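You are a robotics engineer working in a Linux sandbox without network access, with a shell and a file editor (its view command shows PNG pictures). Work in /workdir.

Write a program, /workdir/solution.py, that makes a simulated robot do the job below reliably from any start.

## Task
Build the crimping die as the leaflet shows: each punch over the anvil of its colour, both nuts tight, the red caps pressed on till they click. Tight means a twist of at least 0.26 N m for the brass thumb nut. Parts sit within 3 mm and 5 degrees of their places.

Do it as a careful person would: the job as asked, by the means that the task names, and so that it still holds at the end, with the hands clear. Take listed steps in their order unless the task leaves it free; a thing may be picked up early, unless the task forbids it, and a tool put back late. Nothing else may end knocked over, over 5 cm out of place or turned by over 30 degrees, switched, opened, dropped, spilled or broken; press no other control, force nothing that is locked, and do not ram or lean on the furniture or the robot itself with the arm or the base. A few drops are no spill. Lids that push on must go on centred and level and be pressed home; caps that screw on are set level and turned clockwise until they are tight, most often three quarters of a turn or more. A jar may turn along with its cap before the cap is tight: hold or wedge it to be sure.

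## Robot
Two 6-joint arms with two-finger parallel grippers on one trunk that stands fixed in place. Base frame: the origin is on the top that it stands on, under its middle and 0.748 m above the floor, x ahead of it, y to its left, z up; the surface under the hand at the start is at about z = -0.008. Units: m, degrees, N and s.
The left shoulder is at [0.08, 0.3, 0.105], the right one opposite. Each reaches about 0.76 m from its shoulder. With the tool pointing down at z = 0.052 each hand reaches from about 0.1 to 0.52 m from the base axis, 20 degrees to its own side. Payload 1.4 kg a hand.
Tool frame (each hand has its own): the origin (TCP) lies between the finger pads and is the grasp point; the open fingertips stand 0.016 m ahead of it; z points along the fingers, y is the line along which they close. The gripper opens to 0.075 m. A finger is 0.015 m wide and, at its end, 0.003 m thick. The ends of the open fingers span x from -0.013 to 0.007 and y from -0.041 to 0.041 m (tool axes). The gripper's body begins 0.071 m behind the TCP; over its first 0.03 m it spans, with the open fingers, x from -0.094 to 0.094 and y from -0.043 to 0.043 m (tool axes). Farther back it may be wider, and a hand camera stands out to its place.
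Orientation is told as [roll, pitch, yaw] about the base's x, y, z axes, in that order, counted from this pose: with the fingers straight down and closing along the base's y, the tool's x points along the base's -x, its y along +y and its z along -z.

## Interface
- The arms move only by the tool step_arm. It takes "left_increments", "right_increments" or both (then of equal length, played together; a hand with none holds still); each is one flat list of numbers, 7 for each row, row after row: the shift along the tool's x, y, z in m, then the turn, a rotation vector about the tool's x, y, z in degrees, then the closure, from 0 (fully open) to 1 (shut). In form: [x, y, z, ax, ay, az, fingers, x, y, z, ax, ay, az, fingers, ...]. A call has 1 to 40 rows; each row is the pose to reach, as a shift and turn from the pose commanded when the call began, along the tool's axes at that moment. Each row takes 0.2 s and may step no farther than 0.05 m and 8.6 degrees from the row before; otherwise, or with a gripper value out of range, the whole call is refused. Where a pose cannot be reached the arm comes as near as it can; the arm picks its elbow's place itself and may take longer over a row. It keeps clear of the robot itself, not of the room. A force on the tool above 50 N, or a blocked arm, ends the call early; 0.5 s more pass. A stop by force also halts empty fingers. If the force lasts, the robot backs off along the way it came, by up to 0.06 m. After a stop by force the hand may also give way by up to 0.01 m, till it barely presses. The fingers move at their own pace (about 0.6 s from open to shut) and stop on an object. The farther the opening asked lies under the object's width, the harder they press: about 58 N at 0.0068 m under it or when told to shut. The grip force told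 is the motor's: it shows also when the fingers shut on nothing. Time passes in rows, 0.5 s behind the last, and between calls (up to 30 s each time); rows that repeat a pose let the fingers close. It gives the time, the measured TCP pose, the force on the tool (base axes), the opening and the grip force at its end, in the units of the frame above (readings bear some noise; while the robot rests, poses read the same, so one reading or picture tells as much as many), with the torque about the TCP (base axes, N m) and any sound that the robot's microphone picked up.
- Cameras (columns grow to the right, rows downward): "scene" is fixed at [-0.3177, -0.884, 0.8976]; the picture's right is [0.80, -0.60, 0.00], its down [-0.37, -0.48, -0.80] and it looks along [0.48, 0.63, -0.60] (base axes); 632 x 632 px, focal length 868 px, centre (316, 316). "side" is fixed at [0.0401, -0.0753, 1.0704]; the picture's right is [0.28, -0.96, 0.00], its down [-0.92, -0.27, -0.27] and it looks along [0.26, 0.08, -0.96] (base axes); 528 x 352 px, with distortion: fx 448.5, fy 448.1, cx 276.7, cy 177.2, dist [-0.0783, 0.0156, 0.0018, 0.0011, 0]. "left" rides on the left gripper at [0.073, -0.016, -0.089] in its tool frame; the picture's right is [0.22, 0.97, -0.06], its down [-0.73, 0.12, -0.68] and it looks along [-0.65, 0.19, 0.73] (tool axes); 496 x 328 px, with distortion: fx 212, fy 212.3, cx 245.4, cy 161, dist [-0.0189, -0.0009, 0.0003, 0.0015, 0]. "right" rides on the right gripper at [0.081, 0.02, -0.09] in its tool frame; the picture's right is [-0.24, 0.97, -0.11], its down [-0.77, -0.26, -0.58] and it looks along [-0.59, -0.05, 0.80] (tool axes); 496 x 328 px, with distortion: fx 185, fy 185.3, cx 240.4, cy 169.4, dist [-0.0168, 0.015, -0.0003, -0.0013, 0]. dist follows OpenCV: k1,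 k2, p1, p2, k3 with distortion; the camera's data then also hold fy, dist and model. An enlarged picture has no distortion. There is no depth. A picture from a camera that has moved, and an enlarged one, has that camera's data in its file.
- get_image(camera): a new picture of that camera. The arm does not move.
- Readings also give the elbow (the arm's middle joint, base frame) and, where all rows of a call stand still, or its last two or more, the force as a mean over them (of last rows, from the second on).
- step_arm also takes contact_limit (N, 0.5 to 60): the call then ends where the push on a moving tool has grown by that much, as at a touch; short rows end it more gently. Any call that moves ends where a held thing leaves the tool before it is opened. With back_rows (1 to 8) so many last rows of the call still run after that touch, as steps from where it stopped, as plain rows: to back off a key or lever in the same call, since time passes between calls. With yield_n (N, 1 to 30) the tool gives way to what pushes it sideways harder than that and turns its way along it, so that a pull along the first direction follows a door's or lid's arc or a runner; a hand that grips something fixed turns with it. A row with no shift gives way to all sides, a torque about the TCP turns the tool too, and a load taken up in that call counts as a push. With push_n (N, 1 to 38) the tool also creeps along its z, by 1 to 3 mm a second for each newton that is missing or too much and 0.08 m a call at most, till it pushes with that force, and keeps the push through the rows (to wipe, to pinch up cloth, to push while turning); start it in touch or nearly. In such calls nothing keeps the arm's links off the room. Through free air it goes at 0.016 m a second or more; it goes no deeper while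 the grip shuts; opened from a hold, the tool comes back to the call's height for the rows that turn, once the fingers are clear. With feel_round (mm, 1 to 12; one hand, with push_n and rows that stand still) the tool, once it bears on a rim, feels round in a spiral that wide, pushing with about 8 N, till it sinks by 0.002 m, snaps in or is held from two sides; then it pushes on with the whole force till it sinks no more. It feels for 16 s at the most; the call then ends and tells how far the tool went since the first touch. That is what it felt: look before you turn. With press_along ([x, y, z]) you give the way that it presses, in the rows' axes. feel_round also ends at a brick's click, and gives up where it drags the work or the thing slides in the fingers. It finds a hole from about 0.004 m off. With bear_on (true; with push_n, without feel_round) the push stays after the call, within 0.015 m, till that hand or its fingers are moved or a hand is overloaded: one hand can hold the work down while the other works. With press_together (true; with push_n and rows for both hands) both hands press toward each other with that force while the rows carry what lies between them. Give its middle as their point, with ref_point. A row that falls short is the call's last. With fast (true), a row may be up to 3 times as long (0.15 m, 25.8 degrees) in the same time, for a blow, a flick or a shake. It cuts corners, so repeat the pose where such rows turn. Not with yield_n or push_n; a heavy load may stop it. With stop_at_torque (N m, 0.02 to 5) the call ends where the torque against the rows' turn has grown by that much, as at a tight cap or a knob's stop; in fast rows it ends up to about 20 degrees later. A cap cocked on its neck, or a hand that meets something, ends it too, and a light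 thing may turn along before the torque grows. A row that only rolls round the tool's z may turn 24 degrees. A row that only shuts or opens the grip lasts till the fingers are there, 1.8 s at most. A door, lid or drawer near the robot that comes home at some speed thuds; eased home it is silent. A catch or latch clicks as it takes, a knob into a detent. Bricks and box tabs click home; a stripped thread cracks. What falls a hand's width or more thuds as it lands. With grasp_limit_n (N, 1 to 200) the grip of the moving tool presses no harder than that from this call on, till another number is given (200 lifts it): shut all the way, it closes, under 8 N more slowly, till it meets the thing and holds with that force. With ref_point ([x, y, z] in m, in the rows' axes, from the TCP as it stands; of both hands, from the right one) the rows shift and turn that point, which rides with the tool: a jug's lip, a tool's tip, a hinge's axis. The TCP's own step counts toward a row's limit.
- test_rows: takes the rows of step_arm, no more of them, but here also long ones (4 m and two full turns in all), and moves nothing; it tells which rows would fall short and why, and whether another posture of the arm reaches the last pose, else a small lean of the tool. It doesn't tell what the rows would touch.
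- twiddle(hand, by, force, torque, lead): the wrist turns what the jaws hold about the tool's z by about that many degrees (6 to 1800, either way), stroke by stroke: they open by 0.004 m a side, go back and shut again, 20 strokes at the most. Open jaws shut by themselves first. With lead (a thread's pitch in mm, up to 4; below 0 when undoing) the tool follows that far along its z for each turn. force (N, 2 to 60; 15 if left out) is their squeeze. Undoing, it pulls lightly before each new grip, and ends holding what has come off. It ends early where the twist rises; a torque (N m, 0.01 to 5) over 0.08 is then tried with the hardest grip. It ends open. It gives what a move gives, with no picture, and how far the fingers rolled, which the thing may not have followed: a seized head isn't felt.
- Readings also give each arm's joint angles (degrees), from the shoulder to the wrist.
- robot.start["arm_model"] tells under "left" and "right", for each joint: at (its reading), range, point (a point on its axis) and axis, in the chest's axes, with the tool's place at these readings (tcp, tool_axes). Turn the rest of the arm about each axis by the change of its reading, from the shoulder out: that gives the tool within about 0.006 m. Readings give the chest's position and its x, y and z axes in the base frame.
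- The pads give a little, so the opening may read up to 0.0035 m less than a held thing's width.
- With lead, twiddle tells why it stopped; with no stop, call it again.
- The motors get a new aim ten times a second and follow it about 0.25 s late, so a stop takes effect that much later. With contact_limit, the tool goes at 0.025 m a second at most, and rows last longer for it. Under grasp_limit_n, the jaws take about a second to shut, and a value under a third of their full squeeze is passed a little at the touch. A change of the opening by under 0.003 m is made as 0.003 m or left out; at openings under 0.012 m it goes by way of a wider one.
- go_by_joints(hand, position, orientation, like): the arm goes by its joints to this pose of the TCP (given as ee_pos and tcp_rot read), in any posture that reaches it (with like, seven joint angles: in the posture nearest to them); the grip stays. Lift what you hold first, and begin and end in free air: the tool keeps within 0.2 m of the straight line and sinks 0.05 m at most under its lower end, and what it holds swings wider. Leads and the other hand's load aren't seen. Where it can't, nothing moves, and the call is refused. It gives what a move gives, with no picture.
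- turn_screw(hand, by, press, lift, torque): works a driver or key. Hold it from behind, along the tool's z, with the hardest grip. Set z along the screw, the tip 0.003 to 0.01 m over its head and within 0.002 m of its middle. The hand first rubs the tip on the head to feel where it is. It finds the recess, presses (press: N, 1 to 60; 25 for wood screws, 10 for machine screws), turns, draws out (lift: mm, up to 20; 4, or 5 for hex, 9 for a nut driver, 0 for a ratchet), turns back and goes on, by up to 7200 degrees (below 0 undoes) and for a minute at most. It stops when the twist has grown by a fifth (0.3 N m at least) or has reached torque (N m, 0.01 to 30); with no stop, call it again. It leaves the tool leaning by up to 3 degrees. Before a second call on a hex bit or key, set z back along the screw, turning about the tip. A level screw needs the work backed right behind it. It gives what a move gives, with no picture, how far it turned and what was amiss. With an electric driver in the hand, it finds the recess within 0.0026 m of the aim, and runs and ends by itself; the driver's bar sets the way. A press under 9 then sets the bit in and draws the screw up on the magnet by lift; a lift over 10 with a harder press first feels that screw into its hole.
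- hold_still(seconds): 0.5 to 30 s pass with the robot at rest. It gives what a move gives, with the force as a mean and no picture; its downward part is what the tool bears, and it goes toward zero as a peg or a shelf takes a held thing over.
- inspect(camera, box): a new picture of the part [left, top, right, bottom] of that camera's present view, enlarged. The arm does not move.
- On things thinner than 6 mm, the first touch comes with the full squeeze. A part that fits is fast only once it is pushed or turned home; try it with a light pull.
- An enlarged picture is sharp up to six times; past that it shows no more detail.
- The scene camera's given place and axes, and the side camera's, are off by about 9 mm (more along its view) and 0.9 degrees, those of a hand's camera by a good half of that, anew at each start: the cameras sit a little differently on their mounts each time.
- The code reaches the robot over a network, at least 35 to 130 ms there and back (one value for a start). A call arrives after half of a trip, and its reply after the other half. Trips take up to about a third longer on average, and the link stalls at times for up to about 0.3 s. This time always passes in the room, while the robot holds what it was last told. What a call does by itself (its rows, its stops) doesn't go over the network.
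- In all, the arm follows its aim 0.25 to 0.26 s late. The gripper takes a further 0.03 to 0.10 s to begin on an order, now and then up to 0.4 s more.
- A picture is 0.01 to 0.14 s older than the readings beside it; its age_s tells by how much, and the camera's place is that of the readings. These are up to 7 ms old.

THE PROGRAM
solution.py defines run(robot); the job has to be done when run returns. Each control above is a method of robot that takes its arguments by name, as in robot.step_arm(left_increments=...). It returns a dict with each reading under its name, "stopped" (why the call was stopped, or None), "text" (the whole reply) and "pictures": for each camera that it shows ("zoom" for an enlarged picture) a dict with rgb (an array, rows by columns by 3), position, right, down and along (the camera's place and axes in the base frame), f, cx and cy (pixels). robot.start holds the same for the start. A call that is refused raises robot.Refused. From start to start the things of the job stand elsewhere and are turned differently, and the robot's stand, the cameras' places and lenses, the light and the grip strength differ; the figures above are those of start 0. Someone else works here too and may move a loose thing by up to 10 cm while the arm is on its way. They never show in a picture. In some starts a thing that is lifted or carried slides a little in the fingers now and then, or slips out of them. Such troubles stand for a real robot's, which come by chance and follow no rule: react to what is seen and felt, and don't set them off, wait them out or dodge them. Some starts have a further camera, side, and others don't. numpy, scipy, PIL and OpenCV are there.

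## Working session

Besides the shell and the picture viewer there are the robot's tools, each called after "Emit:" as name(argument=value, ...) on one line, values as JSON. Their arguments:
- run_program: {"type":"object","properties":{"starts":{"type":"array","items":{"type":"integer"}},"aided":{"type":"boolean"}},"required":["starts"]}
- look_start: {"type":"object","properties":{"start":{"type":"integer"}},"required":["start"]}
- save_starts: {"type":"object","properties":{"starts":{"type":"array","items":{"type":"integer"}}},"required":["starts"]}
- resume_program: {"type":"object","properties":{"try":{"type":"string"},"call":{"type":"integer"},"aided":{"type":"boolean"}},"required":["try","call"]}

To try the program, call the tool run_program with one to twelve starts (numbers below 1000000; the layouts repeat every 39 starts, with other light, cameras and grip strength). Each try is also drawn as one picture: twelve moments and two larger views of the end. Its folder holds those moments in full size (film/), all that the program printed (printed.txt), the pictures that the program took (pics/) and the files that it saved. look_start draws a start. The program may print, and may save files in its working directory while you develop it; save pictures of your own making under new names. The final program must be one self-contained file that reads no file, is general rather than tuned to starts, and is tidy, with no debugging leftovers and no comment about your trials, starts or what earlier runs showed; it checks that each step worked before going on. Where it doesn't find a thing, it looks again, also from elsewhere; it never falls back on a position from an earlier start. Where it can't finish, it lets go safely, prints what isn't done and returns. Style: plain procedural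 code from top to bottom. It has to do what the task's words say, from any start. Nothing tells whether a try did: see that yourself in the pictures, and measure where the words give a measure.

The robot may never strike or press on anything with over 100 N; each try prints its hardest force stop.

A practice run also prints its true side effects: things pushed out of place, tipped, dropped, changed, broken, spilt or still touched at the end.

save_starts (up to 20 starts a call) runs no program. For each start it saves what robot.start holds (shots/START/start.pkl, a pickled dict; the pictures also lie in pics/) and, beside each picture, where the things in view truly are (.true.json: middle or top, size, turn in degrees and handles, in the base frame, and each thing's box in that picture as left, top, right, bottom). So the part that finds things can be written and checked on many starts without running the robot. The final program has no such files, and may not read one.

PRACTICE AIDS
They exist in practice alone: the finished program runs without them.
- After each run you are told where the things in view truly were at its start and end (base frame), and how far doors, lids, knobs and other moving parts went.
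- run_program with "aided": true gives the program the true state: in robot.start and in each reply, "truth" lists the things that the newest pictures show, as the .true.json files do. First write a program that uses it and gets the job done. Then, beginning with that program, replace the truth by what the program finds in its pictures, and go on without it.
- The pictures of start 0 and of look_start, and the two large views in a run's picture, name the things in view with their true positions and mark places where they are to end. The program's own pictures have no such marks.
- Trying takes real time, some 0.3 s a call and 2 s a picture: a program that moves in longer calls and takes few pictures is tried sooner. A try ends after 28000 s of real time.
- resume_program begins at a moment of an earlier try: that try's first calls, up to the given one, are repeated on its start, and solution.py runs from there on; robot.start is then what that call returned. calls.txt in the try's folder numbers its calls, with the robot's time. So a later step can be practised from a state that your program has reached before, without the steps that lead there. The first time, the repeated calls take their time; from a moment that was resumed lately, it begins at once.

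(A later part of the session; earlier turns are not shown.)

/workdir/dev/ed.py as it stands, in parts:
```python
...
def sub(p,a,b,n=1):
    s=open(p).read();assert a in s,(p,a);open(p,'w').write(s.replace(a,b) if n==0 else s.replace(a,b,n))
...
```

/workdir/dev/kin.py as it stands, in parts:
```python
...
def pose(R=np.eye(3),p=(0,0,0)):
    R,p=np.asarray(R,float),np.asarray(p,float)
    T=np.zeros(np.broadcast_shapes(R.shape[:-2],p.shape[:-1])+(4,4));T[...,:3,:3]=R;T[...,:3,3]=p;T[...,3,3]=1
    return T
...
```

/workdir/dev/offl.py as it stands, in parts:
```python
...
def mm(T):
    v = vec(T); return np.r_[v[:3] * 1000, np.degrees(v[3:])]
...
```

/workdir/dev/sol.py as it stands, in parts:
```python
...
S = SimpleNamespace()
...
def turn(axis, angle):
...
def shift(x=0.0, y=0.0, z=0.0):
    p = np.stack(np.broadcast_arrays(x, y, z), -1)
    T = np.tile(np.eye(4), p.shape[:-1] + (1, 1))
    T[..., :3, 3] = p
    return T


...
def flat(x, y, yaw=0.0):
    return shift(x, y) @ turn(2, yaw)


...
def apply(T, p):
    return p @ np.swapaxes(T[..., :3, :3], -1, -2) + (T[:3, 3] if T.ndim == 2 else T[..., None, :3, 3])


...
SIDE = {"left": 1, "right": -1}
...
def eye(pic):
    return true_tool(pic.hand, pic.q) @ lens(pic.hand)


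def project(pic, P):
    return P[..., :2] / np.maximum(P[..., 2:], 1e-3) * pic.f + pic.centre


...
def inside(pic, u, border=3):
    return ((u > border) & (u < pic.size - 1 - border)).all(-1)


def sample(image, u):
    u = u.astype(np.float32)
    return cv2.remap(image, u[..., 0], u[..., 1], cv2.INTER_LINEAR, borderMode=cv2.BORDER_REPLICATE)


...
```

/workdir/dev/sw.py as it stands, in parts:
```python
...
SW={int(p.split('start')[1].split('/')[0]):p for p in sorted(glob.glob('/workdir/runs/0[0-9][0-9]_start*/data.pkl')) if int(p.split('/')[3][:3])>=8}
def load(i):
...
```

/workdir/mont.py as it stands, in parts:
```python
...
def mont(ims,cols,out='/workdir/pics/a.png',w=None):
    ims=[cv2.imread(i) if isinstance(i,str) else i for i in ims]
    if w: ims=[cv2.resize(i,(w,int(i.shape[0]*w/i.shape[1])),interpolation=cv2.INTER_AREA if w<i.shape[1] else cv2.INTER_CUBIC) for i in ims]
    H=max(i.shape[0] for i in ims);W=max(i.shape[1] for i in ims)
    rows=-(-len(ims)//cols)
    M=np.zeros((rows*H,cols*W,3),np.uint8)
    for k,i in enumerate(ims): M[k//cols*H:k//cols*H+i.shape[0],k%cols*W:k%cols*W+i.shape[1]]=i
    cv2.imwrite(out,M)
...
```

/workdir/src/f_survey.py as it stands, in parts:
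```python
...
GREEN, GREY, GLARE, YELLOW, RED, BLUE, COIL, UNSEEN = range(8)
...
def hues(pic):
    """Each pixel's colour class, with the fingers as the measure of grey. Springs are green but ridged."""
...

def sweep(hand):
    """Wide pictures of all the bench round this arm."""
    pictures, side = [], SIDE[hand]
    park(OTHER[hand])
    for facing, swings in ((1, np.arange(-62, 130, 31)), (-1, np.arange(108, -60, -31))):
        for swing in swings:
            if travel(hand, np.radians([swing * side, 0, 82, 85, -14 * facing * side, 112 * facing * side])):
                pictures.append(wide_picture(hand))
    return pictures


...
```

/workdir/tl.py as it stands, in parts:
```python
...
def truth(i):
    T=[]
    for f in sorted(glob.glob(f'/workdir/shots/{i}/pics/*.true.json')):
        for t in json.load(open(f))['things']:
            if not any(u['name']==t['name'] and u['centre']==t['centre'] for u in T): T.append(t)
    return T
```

```bash
cd /workdir && cat src/g_plan.py src/h_handle.py src/i_assemble.py
```

```text
# ---------------------------------------------------------------- choosing hand and grip

# For each kind: the height of the fingertips, and the ways across it as (turn in degrees, width).
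GRIPS = {"black anvil": (11, [(0, 22), (90, 16)]), "gold anvil": (11, [(0, 22), (90, 16)]),
         "black punch": (32.5, [(0, 22), (90, 16)]), "gold punch": (32.5, [(0, 22), (90, 16)]),
         "guide": (3, [(0, 14), (90, 64)]), "collar": (5, [(0, 26)]), "spring": (14, [(0, 27)]),
         "plate": (3, [(0, 40)]), "bridge": (5, [(0, 28)]), "nut": (4, [(0, 24)]), "cap": (3.5, [(0, 24)])}
SPARE_TO_TAKE, SPARE_TO_LEAVE = 0.013, 0.006


def grips_of(kind):
    """The ways to hold a part: the tool's pose in its frame, its width and a cost."""
    tips, ways = GRIPS[kind]
    grips = []
    for azimuth, width in ways:
        for lean in np.radians([-20, -10, 0, 7, 14, 21, 28, 35]):
            height = (tips * S.scale + 7 * np.cos(lean) + 7 * abs(np.sin(lean))) / 1000
            tool = shift(z=height) @ turn(2, np.radians(azimuth)) @ DOWN @ turn(1, -lean) @ shift(z=-0.009)
            grips.append(SimpleNamespace(tool=tool, width=width * S.scale / 1000,
                                         cost=(lean / 0.35) ** 2 + (width > 50) + 3 * (kind == "nut" and lean != 0)))
    return grips


def likenesses(kind):
    """The turns about its own axis that leave a part as it is."""
    n = 24 if kind in ROUND else 2
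    return turn(2, np.arange(n) * 2 * np.pi / n)


def hardship(hand, tools, rise, gap, blocks):
    """How awkward it is to come straight down by rise to each tool pose; infinite if it can't be done."""
    qs = joints_for(hand, shift(z=np.array([0, 0.25, 0.6, 1]) * rise)[:, None] @ tools)
    room, cost = joint_room(qs).min(0), np.full(len(tools), np.inf)
    ok = room > 0.5
    if ok.any():
        gaps = clearance(hand, qs[:, ok].reshape(-1, 6), blocks, min(gap, 0.075)).reshape(4, -1)
        tight = (np.maximum(0.012 - gaps, 0) / 0.008) ** 2
        cost[ok] = np.where(gaps.min(0) > 0.001, tight.sum(0) + (np.maximum(7 - room[ok], 0) / 4) ** 2
                            + 0.1 * qs[0, ok, 5] ** 2, np.inf)
    return cost


def rise_to_take(thing):
    return (SHAPES[thing.kind].size[2] - GRIPS[thing.kind][0] / 1000) * S.scale + 0.012


def best_turn(hand, kind, pose, tool, rise, gap, blocks):
    """The likeness of a pose that is easiest to reach with the tool so placed on the part, and its cost."""
    poses = pose @ likenesses(kind)
    cost = hardship(hand, poses @ tool, rise, gap, blocks)
    return cost.min(), poses[cost.argmin()]


def plan_move(thing, goal, rise):
    """The cheapest hand and grip that take the thing and set it down at goal, or None."""
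    plans = []
    for hand in SIDE:
        blocks = obstacles(hand, [thing], parked=True)
        for grip in grips_of(thing.kind):
            take, pose = best_turn(hand, thing.kind, thing.pose, grip.tool, rise_to_take(thing),
                                   grip.width + SPARE_TO_TAKE, blocks)
            if take < np.inf:
                leave = best_turn(hand, thing.kind, goal, grip.tool, rise, grip.width + SPARE_TO_LEAVE, blocks)[0]
                plans.append(SimpleNamespace(hand=hand, grip=grip, pose=pose, cost=take + leave + grip.cost))
    return min((plan for plan in plans if plan.cost < np.inf), key=lambda plan: plan.cost, default=None)


# ---------------------------------------------------------------- taking and setting down

def up(T, by):
    return shift(z=by) @ T


def move_by(hand, dz, step=0.006):
    return glide(hand, up(tool_aimed(hand), dz), step)


def lead_now(hand):
    """How far the command stands off the tool, in the tool's frame."""
    return vec(inv(tool_now(hand)) @ tool_aimed(hand))


def close_in(hand, poses):
    """Goes through the tool poses one by one, correcting the command by the readings."""
    lead = 0.6 * lead_now(hand)
    for pose in poses:
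        glide(hand, pose @ unvec(lead), 0.006)
        lead += 0.5 * vec(inv(tool_now(hand)) @ pose)


def through(hand, poses, step=0.004):
    stops = [tool_aimed(hand), *poses]
    return follow(hand, np.vstack([tool_line(a, b, step) for a, b in zip(stops, stops[1:])]))


def on_bench(pose, rest=np.eye(4)):
    pose = pose @ inv(rest)
    return flat(pose[0, 3], pose[1, 3], yaw_of(pose)) @ rest


def take(thing, plan):
    """Picks the thing up. False if it is not where it was, or does not stay in the fingers."""
    hand, grip, rise = plan.hand, plan.grip, rise_to_take(thing)
    thing.pose = plan.pose
    park(OTHER[hand])
    S.closure[hand] = max(0.0, 1 - (grip.width + SPARE_TO_TAKE) / 0.075)
    if not travel(hand, joints_for(hand, up(thing.pose @ grip.tool, rise))):
        return False
    fit = look_at(hand, thing, 0.006, within([5, 5, 1.2], [0.4, 0.4, 4]))
    if fit.quality < 0.4:
        return False
    thing.pose = on_bench(fit.pose)
    tool = fit.pose @ grip.tool
    close_in(hand, up(tool, np.array([rise - 0.007, 0.005, 0])))
    set_fingers(hand, grip.width + 0.004)
    set_fingers(hand, 0)
    if not grip.width - 0.005 < opening(hand) < grip.width + 0.002:
        return False
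    S.held[hand], S.grip[hand], S.in_hand[hand] = thing, grip, inv(tool_now(hand)) @ fit.pose
    measure_held(hand)
    return move_by(hand, rise - 0.003, 0.008)


def measure_held(hand):
    """Finds how the held part sits. The pads keep it centred and square, but it can slide between them."""
    tool = S.grip[hand].tool
    S.in_hand[hand] = unvec(vec(S.in_hand[hand] @ tool) * [1, 0, 1, 0, 1, 0]) @ inv(tool)
    arm = lever(shift(z=-0.01) @ S.in_hand[hand])
    fit = look_at(hand, S.held[hand], 0.003, arm.T @ within([1.5, 0.2, 1.5], [0.5, 3, 0.5]) @ arm)
    if fit.quality > 0.45:
        S.in_hand[hand] = inv(tool_now(hand)) @ fit.pose
    return fit.quality > 0.45


def let_go(hand, rise):
    thing = S.held[hand]
    thing.pose, S.held[hand] = pose_of(thing), None
    set_fingers(hand, opening(hand) + SPARE_TO_LEAVE + 0.001)
    move_by(hand, rise, 0.01)


# ---------------------------------------------------------------- building the die

# For each kind: what it sits on, its seat there (y, z), the height at which it
# first touches, and how far from its middle the holes or corners that must meet lie.
SEATS = {"anvil": ("shoe", 0, 12, 20, 10), "guide": ("shoe", PIN_ROW, 20, 29, PIN), "collar": ("shoe", 0, 20, 100, 0),
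         "spring": ("shoe", 0, 38, 100, 0), "plate": ("shoe", 0, 72, 100, PILLAR), "punch": ("plate", 0, -14.3, 16, 7),
         "bridge": ("plate", 0, 16, 42, STUD), "nut": ("plate", 0, 34, 42, 0), "cap": ("shoe", 0, 92, 100, 0)}
HOVER = 0.012


def step(kind, x=0):
    base, y, z, entry, arm = SEATS[kind.split()[-1]]
    return SimpleNamespace(kind=kind, base=base, at=np.array([x, y, z]) * S.scale / 1000,
                           depth=(entry - z) * S.scale / 1000, arm=arm / 1000, thing=None)


def leaflet_steps():
    return [step("black anvil", -POCKET), step("gold anvil", POCKET), step("guide"),
            step("collar", -PILLAR), step("collar", PILLAR), step("spring", -PILLAR), step("spring", PILLAR),
            step("plate"), step("black punch", -POCKET), step("gold punch", POCKET), step("bridge"),
            step("nut", -STUD), step("nut", STUD), step("cap", -PILLAR), step("cap", PILLAR)]


def base_of(job):
    return next(thing for thing in S.things if thing.kind == job.base)


def seat_of(job):
    return base_of(job).pose @ shift(*job.at)


def move_die(pose):
    """The shoe is found to be at this pose, and what is built on it goes along."""
    change = pose @ inv(S.shoe.pose)
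    for thing in [S.shoe] + [job.thing for job in S.steps if job.thing]:
        thing.pose = change @ thing.pose


def measure_seat(hand, job):
    """Finds the die anew as this hand sees it from where it is now."""
    move_die(on_bench(S.shoe.pose))
    fit = look_at(hand, S.shoe, 0.002, within(1.5, 0.4))
    if fit.quality < 0.4:
        return False
    move_die(fit.pose)
    base = base_of(job)
    if base is not S.shoe:
        fit = fit_thing(fit.pic, base, 0, within([0.6, 0.6, 0.3], [0.3, 0.2, 0.5]))
        base.pose = fit.pose
    ends = apply(seat_of(job), np.array([[g * job.arm, 0, job.depth] for g in (-1, 1)]))
    pic = picture_of(hand, ends, 0.018)
    if pic:
        fit = fit_thing(pic, base, 0, inv(inv(fit.info) + inv(within(0.2, 0.03))))
        if base is S.shoe:
            move_die(fit.pose)
        base.pose = fit.pose
    return True


def height_over(job, thing):
    return (inv(seat_of(job)) @ pose_of(thing))[2, 3]


def insert(hand, job):
    thing = S.held[hand]
    cost, seat = best_turn(hand, job.kind, seat_of(job), inv(S.in_hand[hand]), job.depth + HOVER,
                           opening(hand) + SPARE_TO_LEAVE, obstacles(hand))
    way_round = inv(seat_of(job)) @ seat
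    if cost == np.inf or not travel(hand, joints_for(hand, up(seat, job.depth + HOVER) @ inv(S.in_hand[hand]))):
        return False
    if not (measure_held(hand) and measure_seat(hand, job)):
        return False
    return enter(hand, seat_of(job) @ way_round @ shift(z=job.depth), 0.001 if job.kind == "cap" else 0.0025)


def enter(hand, mouth, depth):
    """Dabs the held part down on the mouth of its seat, aiming anew each time, till it sinks in by depth."""
    hold = S.in_hand[hand]
    lead = vec(inv(tool_now(hand) @ hold) @ tool_aimed(hand) @ hold)
    for n in range(18):
        trial = n < 2
        aside = 0.0004 * np.sqrt(max(n - 4, 0)) * np.array([np.cos(2.4 * n), np.sin(2.4 * n)])
        aims = mouth @ shift(*aside, np.array([0.011, 0.004] if trial else [0.007, -0.0045]))
        through(hand, aims @ unvec(lead) @ inv(hold))
        miss = vec(inv(tool_now(hand) @ hold) @ aims[1])
        if not trial and miss[2] > depth - 0.0045:
            return True
        lead += miss * (0.75 - 0.25 * n if trial else np.array([0.5, 0.5, 0, 0, 0, 0.5]))
    return False


def push(hand, newtons):
    """Bears straight down on what the hand touches, by leading each joint as its stiffness asks."""
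    q = joints_now(hand)
    q = q - jacobian(hand, q)[2] * newtons / STIFFNESS
    return play(hand, links(hand, joint_line(hand, joints_aimed(hand), q, 0.004, 1.5))[3])


def slide_home(hand, job):
    """Lowers the entered part onto its seat."""
    thing, down, stuck = S.held[hand], -seat_of(job)[:3, 2], 0
    while stuck < 3:
        before = height_over(job, thing)
        if before < 0.0015:
            return True
        glide(hand, shift(*down * (min(before + 0.002, 0.02) if not stuck else 0.003)) @ tool_aimed(hand), 0.004)
        stuck = stuck + 1 if height_over(job, thing) > before - 0.001 else 0
        if stuck and norm(lead_now(hand)[:3]) > 0.012:
            break
    return False


def press_on(hand):
    """Presses the held cap harder and harder till it is heard to click."""
    for newtons in (4, 8, 12, 16, 20, 24, 28, 32, 36, 40):
        push(hand, newtons)
        if "heard: snap" in S.reading["text"]:
            break
    clicked = "heard: snap" in S.reading["text"]
    push(hand, 0)
    return clicked


def plan_strokes(nut):
    """The hand and the clockwise row of tool poses that turn the nut farthest in one grip."""
    options, count = [], 48
    for hand in SIDE:
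        blocks = obstacles(hand, [nut], parked=True)
        for grip in grips_of("nut"):
            tools = nut.pose @ turn(2, -np.arange(count) * 2 * np.pi / count) @ grip.tool
            qs = joints_for(hand, tools)
            good = (joint_room(qs) > 3) & (joint_room(joints_for(hand, up(tools, 0.026))) > 0)
            good[good] = clearance(hand, qs[good], blocks, grip.width + 0.011) > 0.002 if good.any() else []
            joined = good & np.roll(good, -1) & (norm(np.roll(qs, -1, 0) - qs, axis=1) < 0.5)
            for first in np.flatnonzero(joined & ~np.roll(joined, 1)):
                length = np.argmin(np.roll(joined, -first))
                options.append((length / (1 + 0.1 * grip.cost), hand, np.roll(tools, -first, 0)[:length + 1]))
    return max(options, key=lambda option: option[0])[1:] if options else (None, None)


def twist(hand):
    return S.reading[hand + "_ft_torque"][2]


def tighten(job):
    """Runs the nut down its stud stroke by stroke, then draws it tight."""
    nut = job.thing
    hand, stroke = plan_strokes(nut)
    if hand is None or not park(OTHER[hand]):
        return False
    wide = grips_of("nut")[0].width + 0.011
    stroke = inv(nut.pose) @ stroke
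    S.closure[hand] = 1 - wide / 0.075
    if not (travel(hand, joints_for(hand, up(nut.pose @ stroke[0], 0.026))) and measure_seat(hand, job)):
        return False
    stroke = seat_of(job) @ shift(z=0.001) @ stroke
    close_in(hand, up(stroke[0], np.array([0.021, 0.006, 0])))
    lift = (tool_aimed(hand) - stroke[0])[2, 3]
    stroke, turned, idle = up(stroke, lift), 0, 0.1
    while turned < 10 * 48:
        set_fingers(hand, 0)
        ran = follow(hand, stroke[1:], stop_at_torque=0.15)
        log('   stroke', ran, len(stroke), twist(hand), opening(hand), mm(inv(seat_of(job)) @ tool_now(hand))[:3])
        if not ran or twist(hand) > 0.3:
            break
        turned, idle = turned + len(stroke) - 1, twist(hand)
        set_fingers(hand, wide)
        follow(hand, stroke[-2::-1])
        log('   back', twist(hand))
    k = norm(vec(inv(stroke) @ tool_now(hand))[:, 3:], axis=1).argmin()
    set_fingers(hand, wide)
    log('   open', twist(hand))
    through(hand, stroke[k::-1], 0.02)
    glide(hand, stroke[1])
    idle = twist(hand)
    log('   idle', idle)
    set_fingers(hand, 0)
    for pose in np.vstack([tool_line(a, b, 1, 2.6) for a, b in zip(stroke[1:8], stroke[2:9])]):
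        follow(hand, [pose])
        log('   draw', twist(hand), np.degrees(joints_now(hand)[5]))
        if twist(hand) > idle + 0.42:
            break
    tight = twist(hand) > idle + 0.36
    push(hand, 0)
    set_fingers(hand, wide)
    move_by(hand, 0.026)
    return tight
```

```bash
cd /workdir && cat build.py dev/harness.py dev/m_full.py dev/det.py dev/sw.py dev/ed.py dev/pecks.py mont.py; ls runs | tail -30; ls shots | head -40
```

```text
"""build.py [devmain.py] : concatenates src/*.py (+ a dev main) into solution.py"""
import glob,sys
s=''.join(open(f).read() for f in sorted(glob.glob('/workdir/src/[a-z]_*.py')))
open('/workdir/dev/sol.py','w').write(s)
for a in sys.argv[1:]: s+='\n\n'+open(a).read()
open('/workdir/solution.py','w').write(s)
compile(s,'solution.py','exec')
import pickle, time, os
np.set_printoptions(suppress=True, precision=2, linewidth=170)
DEV = SimpleNamespace(calls=0, fits=[], truth=None, seen={})
class Counted:
    def __init__(self, robot): self.robot = robot; self.start = robot.start; self.Refused = robot.Refused
    def __getattr__(self, name):
        f = getattr(self.robot, name)
        def call(**k):
            try: r = f(**k)
            except self.Refused as e:
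                log('REFUSED', name, e); raise
            DEV.calls += 1
            if r.get('truth'):
                DEV.truth = r['truth']
                for t in r['truth']: DEV.seen[(t['name'], tuple(t['centre']))] = (DEV.calls, t)
            extra = [l for l in r['text'].split('\n') if not l.startswith(('left_', 'right_', 'chest', 'time_s', 'left joints', 'right joints'))] if name not in ('inspect', 'get_image') else []
            if extra: log('  TEXT', name, ' | '.join(extra)[:400])
            return r
        return call
def log(*a):
    with open('log.txt', 'a') as f: print(DEV.calls, *a, file=f)
def mm(T):
    v = vec(T); return np.r_[v[:3] * 1000, np.degrees(v[3:])]
def checkpoint(name):
    pickle.dump((DEV.calls, {k: v for k, v in S.__dict__.items() if k != 'robot'}), open(f'ck_{DEV.calls}.pkl', 'wb')); log('CHECKPOINT', name)
def restore(robot, path):
    DEV.calls, d = pickle.load(open(path, 'rb')); S.__dict__.update(d); S.robot = Counted(robot)
def _wrap_fit(f):
    def g(pic, thing, doubt, prior):
        before = pose_of(thing); fit = f(pic, thing, doubt, prior)
        held = any(t is thing for t in S.held.values())
        log(f'  fit#{len(DEV.fits)} {thing.kind}{" held" * held} q {fit.quality:.2f} shown {fit.shown:.2f}', mm(inv(before) @ fit.pose))
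        p = SimpleNamespace(**pic.__dict__); p.maps = {}; p.rgb = cv2.imencode('.png', pic.rgb)[1]
        DEV.fits.append(dict(pic=p, kind=thing.kind, T=fit.T, held=held, eye=eye(pic), lens=lens(pic.hand), before=before, scale=S.scale, q=fit.quality,
                             truth=DEV.truth, call=DEV.calls, others=[(t.kind, pose_of(t)) for t in S.things if t is not thing]))
        return fit
    return g
fit_thing = _wrap_fit(fit_thing)
def _trace(name):
    f = globals()[name]
    def g(*a, **k):
        r = f(*a, **k)
        if r is False or r is None: log('  failed', name)
        return r
    globals()[name] = g
for _n in ('travel', 'follow'): _trace(_n)
def dump_fits(): pickle.dump(DEV.fits, open('fits.pkl', 'wb'))
def kind_of(name): return [k for k in ('plate', 'shoe', 'black anvil', 'gold anvil', 'black punch', 'gold punch', 'guide', 'collar', 'spring', 'bridge', 'nut', 'cap') if k in name][0]
def true_things(truth):
    return [SimpleNamespace(kind=kind_of(t['name']), pose=flat(*t['centre'][:2], np.radians(t['yaw']))) for t in truth if 'leaflet' not in t['name'] and 'wooden' not in t['name']]
_ho = height_over
def height_over(job, thing):
    h = [k for k in SIDE if S.held[k] is thing]
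    if h and DEV.__dict__.get('last') != DEV.calls: log('   at', mm(inv(seat_of(job)) @ pose_of(thing))[:3], 'lag %.1f' % (1000 * (tool_now(h[0]) - tool_aimed(h[0]))[2, 3]), S.reading[h[0] + '_ft_force'])
    DEV.last = DEV.calls
    return _ho(job, thing)
_through = through
def through(hand, poses, step=0.004):
    r = _through(hand, poses, step)
    if S.held[hand] and getattr(DEV, 'job', None): height_over(DEV.job, S.held[hand])
    return r
_insert = insert
def insert(hand, job):
    DEV.job = job; return _insert(hand, job)
def run(robot):
    t0=time.time()
    begin(Counted(robot))
    for t in robot.start['truth']: DEV.seen[(t['name'], tuple(t['centre']))] = (0, t)
    pics=sweep('left')+sweep('right')
    truth=[t for n,t in DEV.seen.values()]
    t=[t for t in truth if t['name']=='die shoe'][0]
    S.shoe=SimpleNamespace(kind='shoe',pose=flat(*t['centre'][:2],np.radians(t['yaw'])));S.things=[S.shoe];new_mark(S.shoe.pose)
    V=[]
    for h in ('right','left'):
        park(OTHER[h]);V+=calibrate(h);park(h);sight_fingers(h)
    r=adjust()
    for p,f in V: p.maps={}
    pickle.dump(dict(S={k:v for k,v in S.__dict__.items() if k!='robot'},start=robot.start,pics=pics,V=V,truth=truth),open('data.pkl','wb'))
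    del pics,V
    T=true_things(truth);sh=[t for t in T if t.kind=='shoe'][0]
    off=DEV.off=S.off=shift(*(S.shoe.pose-sh.pose)[:3,3])
    for t in T: t.pose=off@t.pose
    S.things=[S.shoe]+[t for t in T if t is not sh]
    S.unexplored=[(off@flat(*t['centre'][:2],np.radians(t['yaw']))@shift(z=t['size'][2]/2),np.array(t['size'])/2,0) for t in truth if 'wooden' in t['name']]+[upright_block(1.6,0,1,2,0.3)]
    log([t for t in truth if 'wooden' in t['name'] or 'leafl' in t['name']],len(T))
    S.steps=leaflet_steps();checkpoint('surveyed');out=''
    try:
      for job in S.steps:
        for attempt in range(2):
            c=[t for t in S.things if t.kind==job.kind and not any(j.thing is t for j in S.steps)]
            p,t=min([(plan_move(t,seat_of(job),job.depth+HOVER),t) for t in c],key=lambda r:r[0].cost if r[0] else 1e9)
            if not p: print(out,'no plan',job.kind);return
            log('JOB',job.kind,p.hand,p.cost,p.grip.width,180-np.degrees(tilt_of(p.grip.tool)));hand=p.hand
            if take(t,p): break
            if S.held[hand]: print(out,'lost',job.kind,S.stop);return
            set_fingers(hand,0.075);move_by(hand,0.04)
            c=[x for cam in ('scene',hand) for x in true_things(S.robot.get_image(camera=cam)['truth']) if x.kind==job.kind]
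            t.pose=off@min(c,key=lambda x:norm((x.pose-t.pose)[:2,3])).pose;out+='(moved)'
        else: print(out,'take failed',job.kind);return
        log('width',opening(hand),S.reading[hand+'_finger_force'])
        if not insert(hand,job): print(out,'insert failed',job.kind,getattr(S,'stop',''));return
        if job.kind=='cap': ok=press_on(hand)
        elif job.kind=='nut': ok=move_by(hand,-0.002)
        else: ok=slide_home(hand,job)
        out+=' %.1f'%(1000*height_over(job,t))
        if not ok: print(out,'not home',job.kind,getattr(S,'stop',''));return
        let_go(hand,max(job.depth+HOVER,rise_to_take(t)));job.thing=t
        t.pose=seat_of(job)@shift(z=0.004*(job.kind=='nut'))
        f=look_at(hand,t,0.002,within(2,2));f.quality and log('   seat',mm(inv(seat_of(job))@f.pose)[:3])
        t.pose=f.pose if job.kind=='plate' and f.quality>.5 else seat_of(job)
        checkpoint(job.kind)
        if job.kind=='nut':
            if not tighten(job): print(out,'not tight');return
            checkpoint('tight')
      print(out,'done',round(time.time()-t0),round(S.reading['time_s']))
      park('left');park('right')
    finally: dump_fits()
import sys,time;sys.path[:0]=['/workdir/dev']
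from sw import *
ALL=['shoe','block','black anvil','gold anvil','black punch','gold punch','guide','plate','bridge']+2*['collar','spring','nut','cap']
for i in [int(a) for a in sys.argv[1:]] or SW:
    if i==7: continue
    pics,T=load(i);S.things=[];S.dbg=[];t0=time.time();miss=find_things(pics,ALL);out=[];good=[];bad=[];E=[]
    def err(t):
        c=[u for u in T if u.kind==t.kind]
        if t.kind=='block': return 0
        if not c: return 999
        u=min(c,key=lambda u:norm((u.pose-t.pose)[:2,3]));a=np.degrees(yaw_of(inv(u.pose)@t.pose))
        a=0 if t.kind in ROUND else abs(a) if t.kind=='shoe' else abs((a+90)%180-90)
        return norm((u.pose-t.pose)[:2,3])*1000+100*(a>10)+1000*(tilt_of(t.pose)>.1)
    for s,t in S.dbg:
        if any(t is u for u in S.things):
            good.append((round(s,2).item(),t.kind));E.append(err(t))
            if err(t)>7: out.append((t.kind,round(err(t)),round(s,2),middle_of(t),t.dbg))
        elif err(t)>15: bad.append((round(float(s),2),t.kind,round(np.degrees(tilt_of(t.pose)))))
    print(i,'%.0fs'%(time.time()-t0),'miss',miss,'err %.1f'%max(E),sorted(good)[:3],sorted(bad)[-3:],out or '')
import sys;sys.path[:0]=['/workdir/dev']
from offl import *
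import tl
def kind_of(name): return [k for k in ('block','leaflet','plate', 'shoe', 'black anvil', 'gold anvil', 'black punch', 'gold punch', 'guide', 'collar', 'spring', 'bridge', 'nut', 'cap') if k in name][0]
SW={int(p.split('start')[1].split('/')[0]):p for p in sorted(glob.glob('/workdir/runs/0[0-9][0-9]_start*/data.pkl')) if int(p.split('/')[3][:3])>=8}
def load(i):
    d=pickle.load(open(SW[i],'rb'));S.__dict__.update(d['S']);tr=d.get('truth') or tl.truth(i)
    T=[SimpleNamespace(kind=kind_of(t['name']),pose=flat(*t['centre'][:2],np.radians(t['yaw'])),t=t) for t in tr]
    off=shift(*(flat(*S.marks[0])-[t for t in T if t.kind=='shoe'][0].pose)[:3,3])
    for t in T: t.pose=off@t.pose
    if int(SW[i].split('/')[3][:3])<30:
        for p in d['pics']: p.rgb=p.rgb[20:-4,26:-26].copy();p.centre=p.centre-[26,20];p.size=np.array(p.rgb.shape[1::-1]);p.maps={}
    return d['pics'],T
import os;os.chdir('/workdir')
def sub(p,a,b,n=1):
    s=open(p).read();assert a in s,(p,a);open(p,'w').write(s.replace(a,b) if n==0 else s.replace(a,b,n))
def between(p,a,b,new):
    s=open(p).read();i=s.index(a);j=s.index(b,i) if b else len(s);open(p,'w').write(s[:i]+new+s[j:])
import sys,re,glob
for d in sorted(sum((glob.glob(f'/workdir/runs/{a}*') for a in sys.argv[1:]),[])):
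    L=open(d+'/log.txt').read().split(' JOB ')[1:]
    print(d.split('/')[-1],' '.join('%s:%d'%(l.split()[0][:4],l.count('   at ')) for l in L))
import sys,cv2,numpy as np
def mont(ims,cols,out='/workdir/pics/a.png',w=None):
    ims=[cv2.imread(i) if isinstance(i,str) else i for i in ims]
    if w: ims=[cv2.resize(i,(w,int(i.shape[0]*w/i.shape[1])),interpolation=cv2.INTER_AREA if w<i.shape[1] else cv2.INTER_CUBIC) for i in ims]
    H=max(i.shape[0] for i in ims);W=max(i.shape[1] for i in ims)
    rows=-(-len(ims)//cols)
    M=np.zeros((rows*H,cols*W,3),np.uint8)
    for k,i in enumerate(ims): M[k//cols*H:k//cols*H+i.shape[0],k%cols*W:k%cols*W+i.shape[1]]=i
    cv2.imwrite(out,M)
if __name__=='__main__':
    mont(sys.argv[3:],int(sys.argv[1]),w=int(sys.argv[2]) or None)
008_start9
009_start0
010_start0
011_start0
012_start0
013_start0
014_start0
015_start0
016_start0
016_start42
017_start0
017_start42
018_start0
019_start0
020_start0
021_start0
022_start0
023_start0
024_start0
025_start1
025_start2
025_start3
025_start4
026_start3
027_start4
028_start5
028_start6
028_start7
028_start8
029_start8
0
1
10
11
12
13
14
15
16
17
18
19
2
20
21
22
23
24
25
26
3
4
5
6
7
8
9
```

View /workdir/start0/pics/000_scene.png

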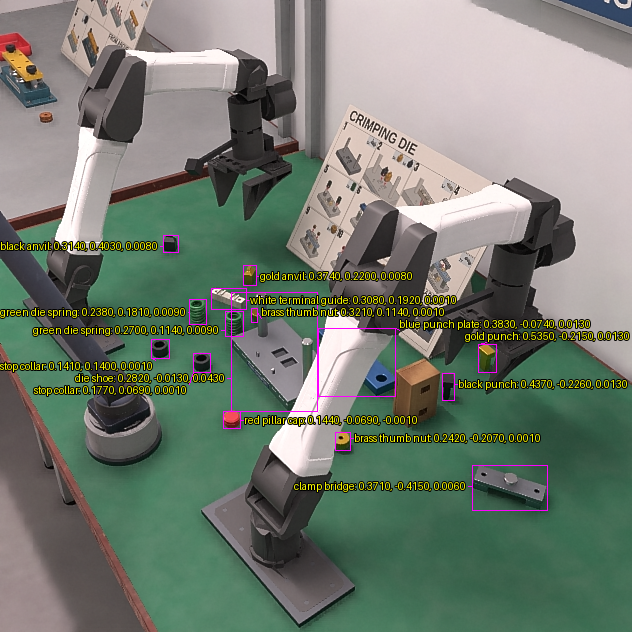

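```bash
cd /workdir && cat tl.py dev/offl.py dev/show.py; ls shots/3 shots/3/pics; python3 mont.py 3 496 $(for i in 1 2 3 4 5 6 10 12 13; do ls shots/$i/pics/*scene.png; done)
```

```text
import json,glob,numpy as np
def truth(i):
    T=[]
    for f in sorted(glob.glob(f'/workdir/shots/{i}/pics/*.true.json')):
        for t in json.load(open(f))['things']:
            if not any(u['name']==t['name'] and u['centre']==t['centre'] for u in T): T.append(t)
    return T
import sys,pickle,glob;sys.path[:0]=['/workdir','/workdir/dev']
from sol import *
from show import load_pic,overlay
from mont import mont
np.set_printoptions(suppress=True,precision=2,linewidth=170)
def mm(T):
    v = vec(T); return np.r_[v[:3] * 1000, np.degrees(v[3:])]
def fits(run): return pickle.load(open(f'/workdir/runs/{run}/fits.pkl','rb'))
def state(run,n=None):
    f=f'/workdir/runs/{run}/ck_{n}.pkl' if n else max(glob.glob(f'/workdir/runs/{run}/ck_*.pkl'),key=lambda s:int(s.split('_')[-1][:-4]))
    S.__dict__.update(pickle.load(open(f,'rb'))[1])
def screens(f):
    sc=[(fingers(round(f['pic'].gap*2000)/2),inv(f['lens']),0.0008)]
    c=apply(f['T'],SHAPES[f['kind']].middle)
    for k,P in f['others']:
        T=inv(f['eye'])@P@scaled(f['scale']);a=apply(T,SHAPES[k].middle)
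        if norm(unit(a)-unit(c))<SHAPES[k].radius/norm(a)+SHAPES[f['kind']].radius/norm(c): sc.append((SHAPES[k],T,0.0006))
    return sc
def resid_pic(f,k=2,gain=15):
    p=load_pic(f);form=SHAPES[f['kind']];idx=visible(form,f['T'],screens(f));P,u,n,l=outline(p,form,f['T'],idx);o,w=edge_offsets(p,u,n,2.5)
    im=cv2.resize(p.rgb,None,fx=k,fy=k,interpolation=cv2.INTER_CUBIC)[...,::-1].copy()
    for a,b,c,d in zip(u,n,o,w):
        if inside(p,a): A=(a+.5)*k-.5;cv2.line(im,tuple(A.round().astype(int).tolist()),tuple((A+b*c*gain).round().astype(int).tolist()),(255,0,255) if d>.5 else (0,255,255),1)
    return im
"""show.py run idx... : overlays of logged fits"""
import sys,pickle;sys.path.insert(0,'/workdir');sys.path.insert(0,'/workdir/dev')
from sol import *
from mont import mont
def load_pic(f):
    p=SimpleNamespace(**f['pic'].__dict__);p.rgb=cv2.imdecode(p.rgb,1);p.maps={};return p
def overlay(p,form,T,screens=(),im=None,col=(255,0,255)):
    im=p.rgb.copy() if im is None else im
    idx=visible(form,T,screens)
    for u in outline(p,form,T,idx)[1]:
        if abs(u).max()<5000: cv2.circle(im,(int(round(u[0]*8)),int(round(u[1]*8))),7,col,-1,cv2.LINE_AA,3)
    return im
if __name__=='__main__':
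    F=pickle.load(open(f'/workdir/runs/{sys.argv[1]}/fits.pkl','rb'));ims=[]
    for i in sys.argv[2:]:
        f=F[int(i)];p=load_pic(f);im=overlay(p,SHAPES[f['kind']],f['T'])
        cv2.putText(im,f"{i} {f['kind']} {f['q']:.2f}",(5,18),0,.6,(255,255,0),2);ims.append(im[...,::-1].copy())
    mont(ims,min(3,len(ims)) if len(ims)!=4 else 2,w=None if len(ims)<5 else 480)
shots/3:
pics
start.pkl

shots/3/pics:
000_left.json
000_left.png
000_left.true.json
000_right.json
000_right.png
000_right.true.json
000_scene.json
000_scene.png
000_scene.true.json
000_side.json
000_side.png
000_side.true.json
```

View /workdir/pics/a.png

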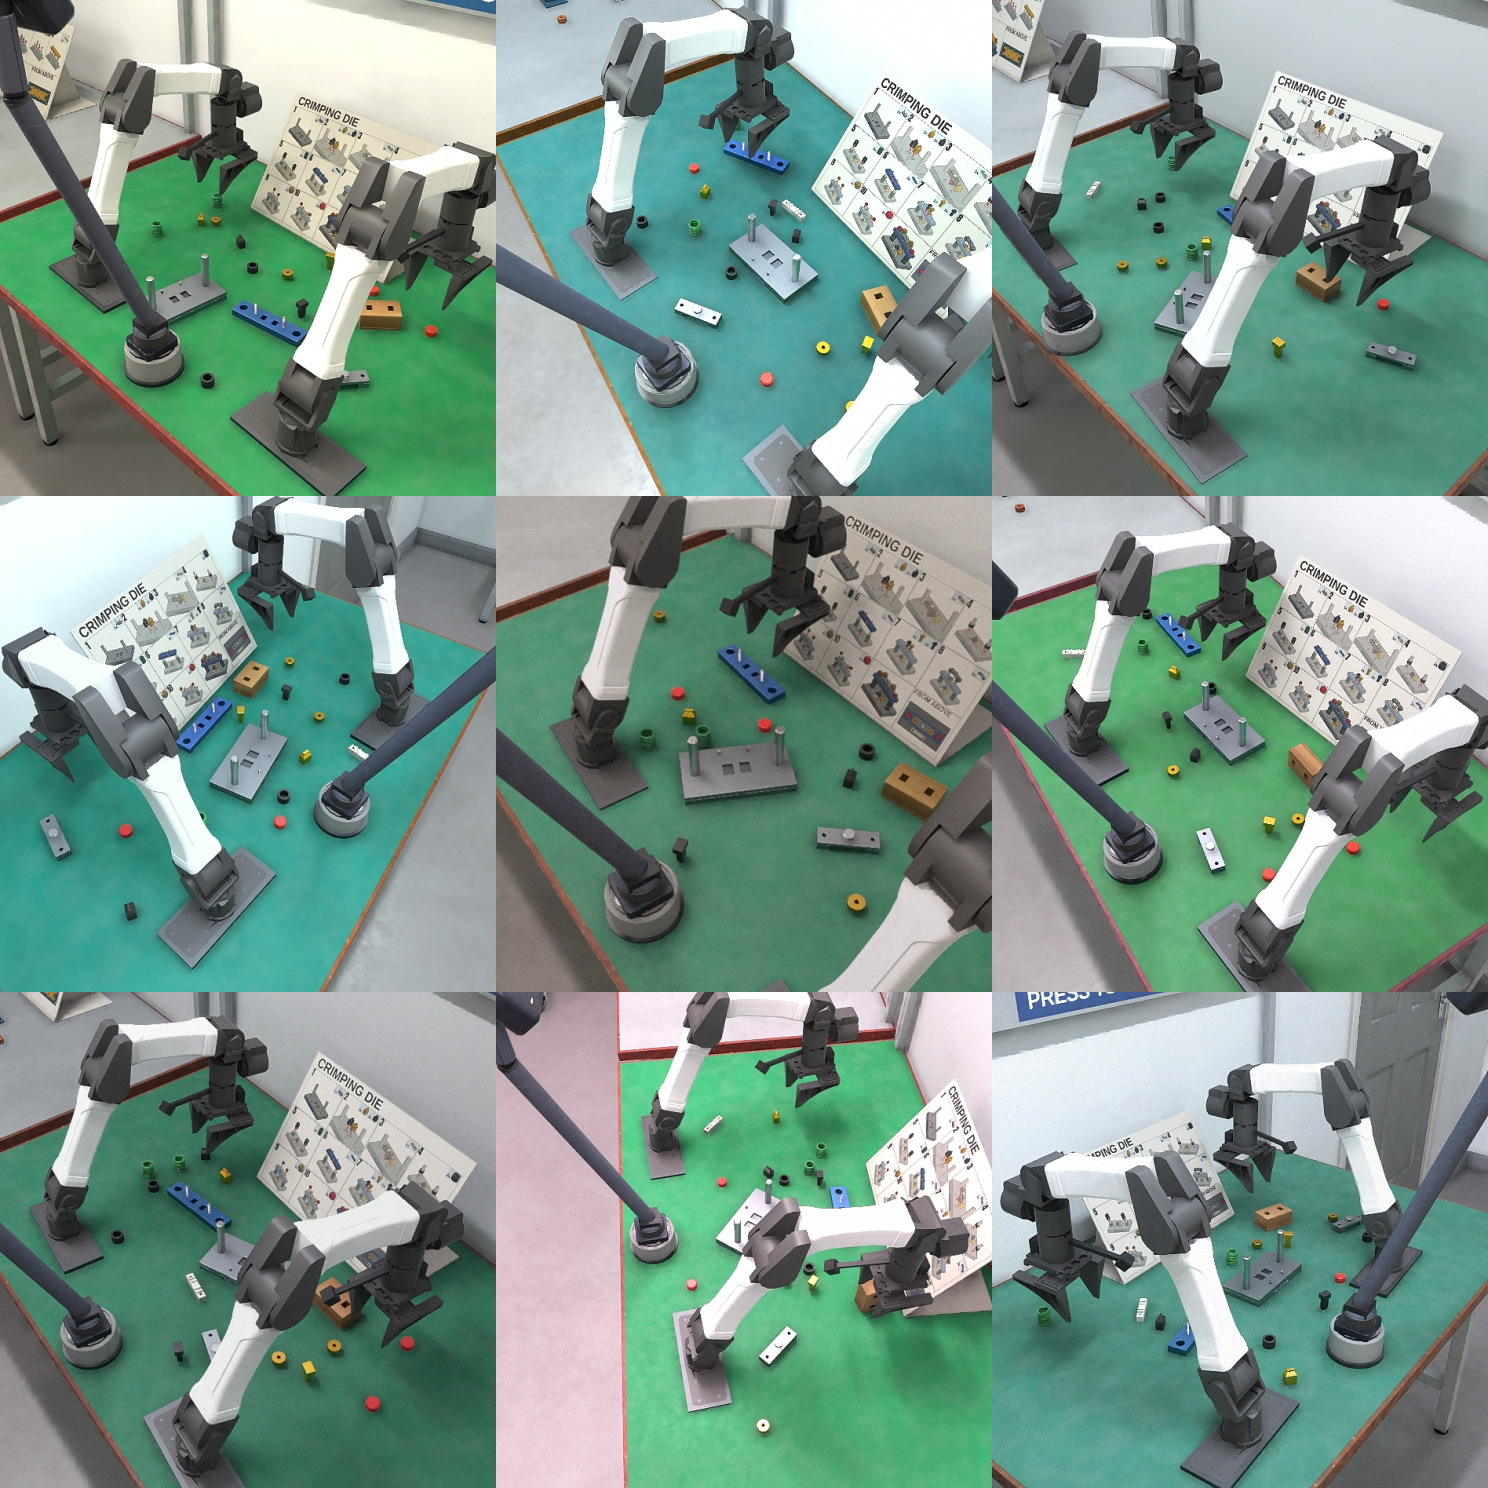

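```bash
cd /workdir && cat > /tmp/a.py <<'E'
import sys;sys.path[:0]=['/workdir/dev']
from sw import *
for i in range(27):
    t=[t for t in tl.truth(i) if 'leafl' in t['name']]
    print(i,t[0] if t and i<3 else [(u['centre'],u['size'],u['yaw']) for u in t])
for i in SW:
    pics,T=load(i);print(i,len(pics),[(u.t['centre'],u.t['size'],u.t['yaw']) for u in T if u.kind=='leaflet'])
E
python3 /tmp/a.py
```

```text
0 []
1 []
2 []
3 []
4 []
5 [([0.605, 0.18, 0.124], [0.407, 0.187, 0.257], -84.0)]
6 []
7 [([0.588, 0.072, 0.117], [0.391, 0.179, 0.247], -84.0)]
8 []
9 []
10 []
11 []
12 []
13 []
14 []
15 []
16 []
17 []
18 []
19 []
20 []
21 []
22 []
23 []
24 []
25 []
26 []
0 26 []
11 26 []
17 26 []
9 26 []
1 26 []
2 26 []
3 26 []
4 26 []
5 26 [([0.605, 0.18, 0.124], [0.407, 0.187, 0.257], -84.0)]
6 26 []
7 26 [([0.588, 0.072, 0.117], [0.391, 0.179, 0.247], -84.0)]
8 26 []
```

```bash
cd /workdir && cat > /tmp/e.py <<'E'
import sys;sys.path[:0]=['/workdir/dev']
from ed import *
sub('src/f_survey.py','def sweep(hand):','''def bare_bench(pictures, points):
    """For points on the bench top, in how many pictures the top shows there."""
    count = 0
    for pic in pictures:
        u = project(pic, apply(inv(eye(pic)), points))
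        count += inside(pic, u) & (sample((hues(pic) == GREEN).astype(np.float32), u) > 0.5)
    return count


def find_leaflet(pictures):
    """The middle of the leaflet's foot, with x pointing into it: where it cuts into the bench's far side."""
    x, y = np.meshgrid(np.arange(0.2, 0.8, 0.004), np.arange(-0.8, 0.8, 0.004), indexing="ij")
    bare = (bare_bench(pictures, np.dstack([x, y, 0 * x])) > 1).astype(np.float32)
    offsets, options = np.dstack([*np.mgrid[-70:71, -70:71], np.zeros((141, 141))]) * 0.004, []
    for yaw in np.radians(np.arange(-40, 41)):
        deep, aside, _ = apply(turn(2, -yaw), offsets).transpose(2, 0, 1)
        outside = np.maximum(-deep, abs(aside) - 0.2)
        template = np.tanh(outside / 0.002) * (abs(outside) < 0.025) * (deep < 0.08)
        match = cv2.filter2D(bare - 0.5, -1, template.astype(np.float32), borderType=cv2.BORDER_CONSTANT)
        match[x < 0.33] = -np.inf
        options.append((match.max(), flat(x.flat[match.argmax()], y.flat[match.argmax()], yaw)))
    S.dbg_bare=bare
    return max(options, key=lambda option: option[0])[1]


def sweep(hand):''')
E
python3 /tmp/e.py; python3 build.py; cat > dev/leaf.py <<'E'
import sys,time;sys.path[:0]=['/workdir/dev']
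from sw import *
ims=[];L=[]
for i in SW:
    pics,T=load(i);t0=time.time();P=find_leaflet(pics);t0=time.time()-t0
    im=cv2.cvtColor((S.dbg_bare*200).astype(np.uint8),cv2.COLOR_GRAY2BGR)
    c=apply(P,np.array([[0,-.2,0],[0,.2,0],[.18,.2,0],[.18,-.2,0]]));cv2.polylines(im,[np.round((c[:,1::-1]-[-.8,.2])/.004).astype(np.int32)],True,(0,0,255))
    s,a=np.meshgrid(np.linspace(.33,0,330),np.linspace(.22,-.22,440),indexing='ij');W=apply(P,np.dstack([s*.588,a,s*.809]))
    best=max(pics,key=lambda p:(inside(p,project(p,apply(inv(eye(p)),W[:170:10,:250:10])))&(sample(hues(p).astype(np.float32),project(p,apply(inv(eye(p)),W[:170:10,:250:10])))<6.5)).sum()-20*norm(eye(p)[:3,3]-P[:3,3]))
    L.append(sample(best.rgb,project(best,apply(inv(eye(best)),W)))[...,::-1].copy())
    S.errors={h:np.zeros(17) for h in SIDE}
    for p in pics: p.maps={}
    Q=find_leaflet(pics)
    print(i,'%.1f'%t0,mm(P)[[0,1,5]],mm(Q)[[0,1,5]],[mm(u.pose@shift(y=-u.t['size'][1]/2))[[0,1,5]] for u in T if u.kind=='leaflet'])
    ims.append(im[::-1,::-1].copy())
mont(ims,3);mont(L,4,out='/workdir/pics/b.png',w=360)
E
python3 dev/leaf.py
```

```text
0 1.5 [484.  52.  -2.] [500.  64.  -2.] []
11 1.5 [536. -56.   6.] [548. -48.   8.] []
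17 1.5 [ 456. -144.   10.] [ 460. -144.    9.] []
9 1.5 [ 528. -220.    3.] [ 516. -216.    3.] []
1 1.5 [520.  64.  -2.] [496.  68.  -3.] []
2 1.5 [488. -44.  -7.] [480. -52.  -5.] []
3 1.5 [536.  16.   9.] [576. -48.  10.] []
4 1.5 [440. -48.   9.] [420. -52.  10.] []
5 1.5 [512. 176.   7.] [524. 140.  12.] [array([511.42, 173.22, -84.  ])]
6 1.5 [484.  44.   5.] [496.  88.   6.] []
7 1.6 [504.  60.   6.] [504.  56.   5.] [array([498.58,  66.97, -84.  ])]
8 1.6 [580.  60.  -5.] [584.  72.   0.] []
```

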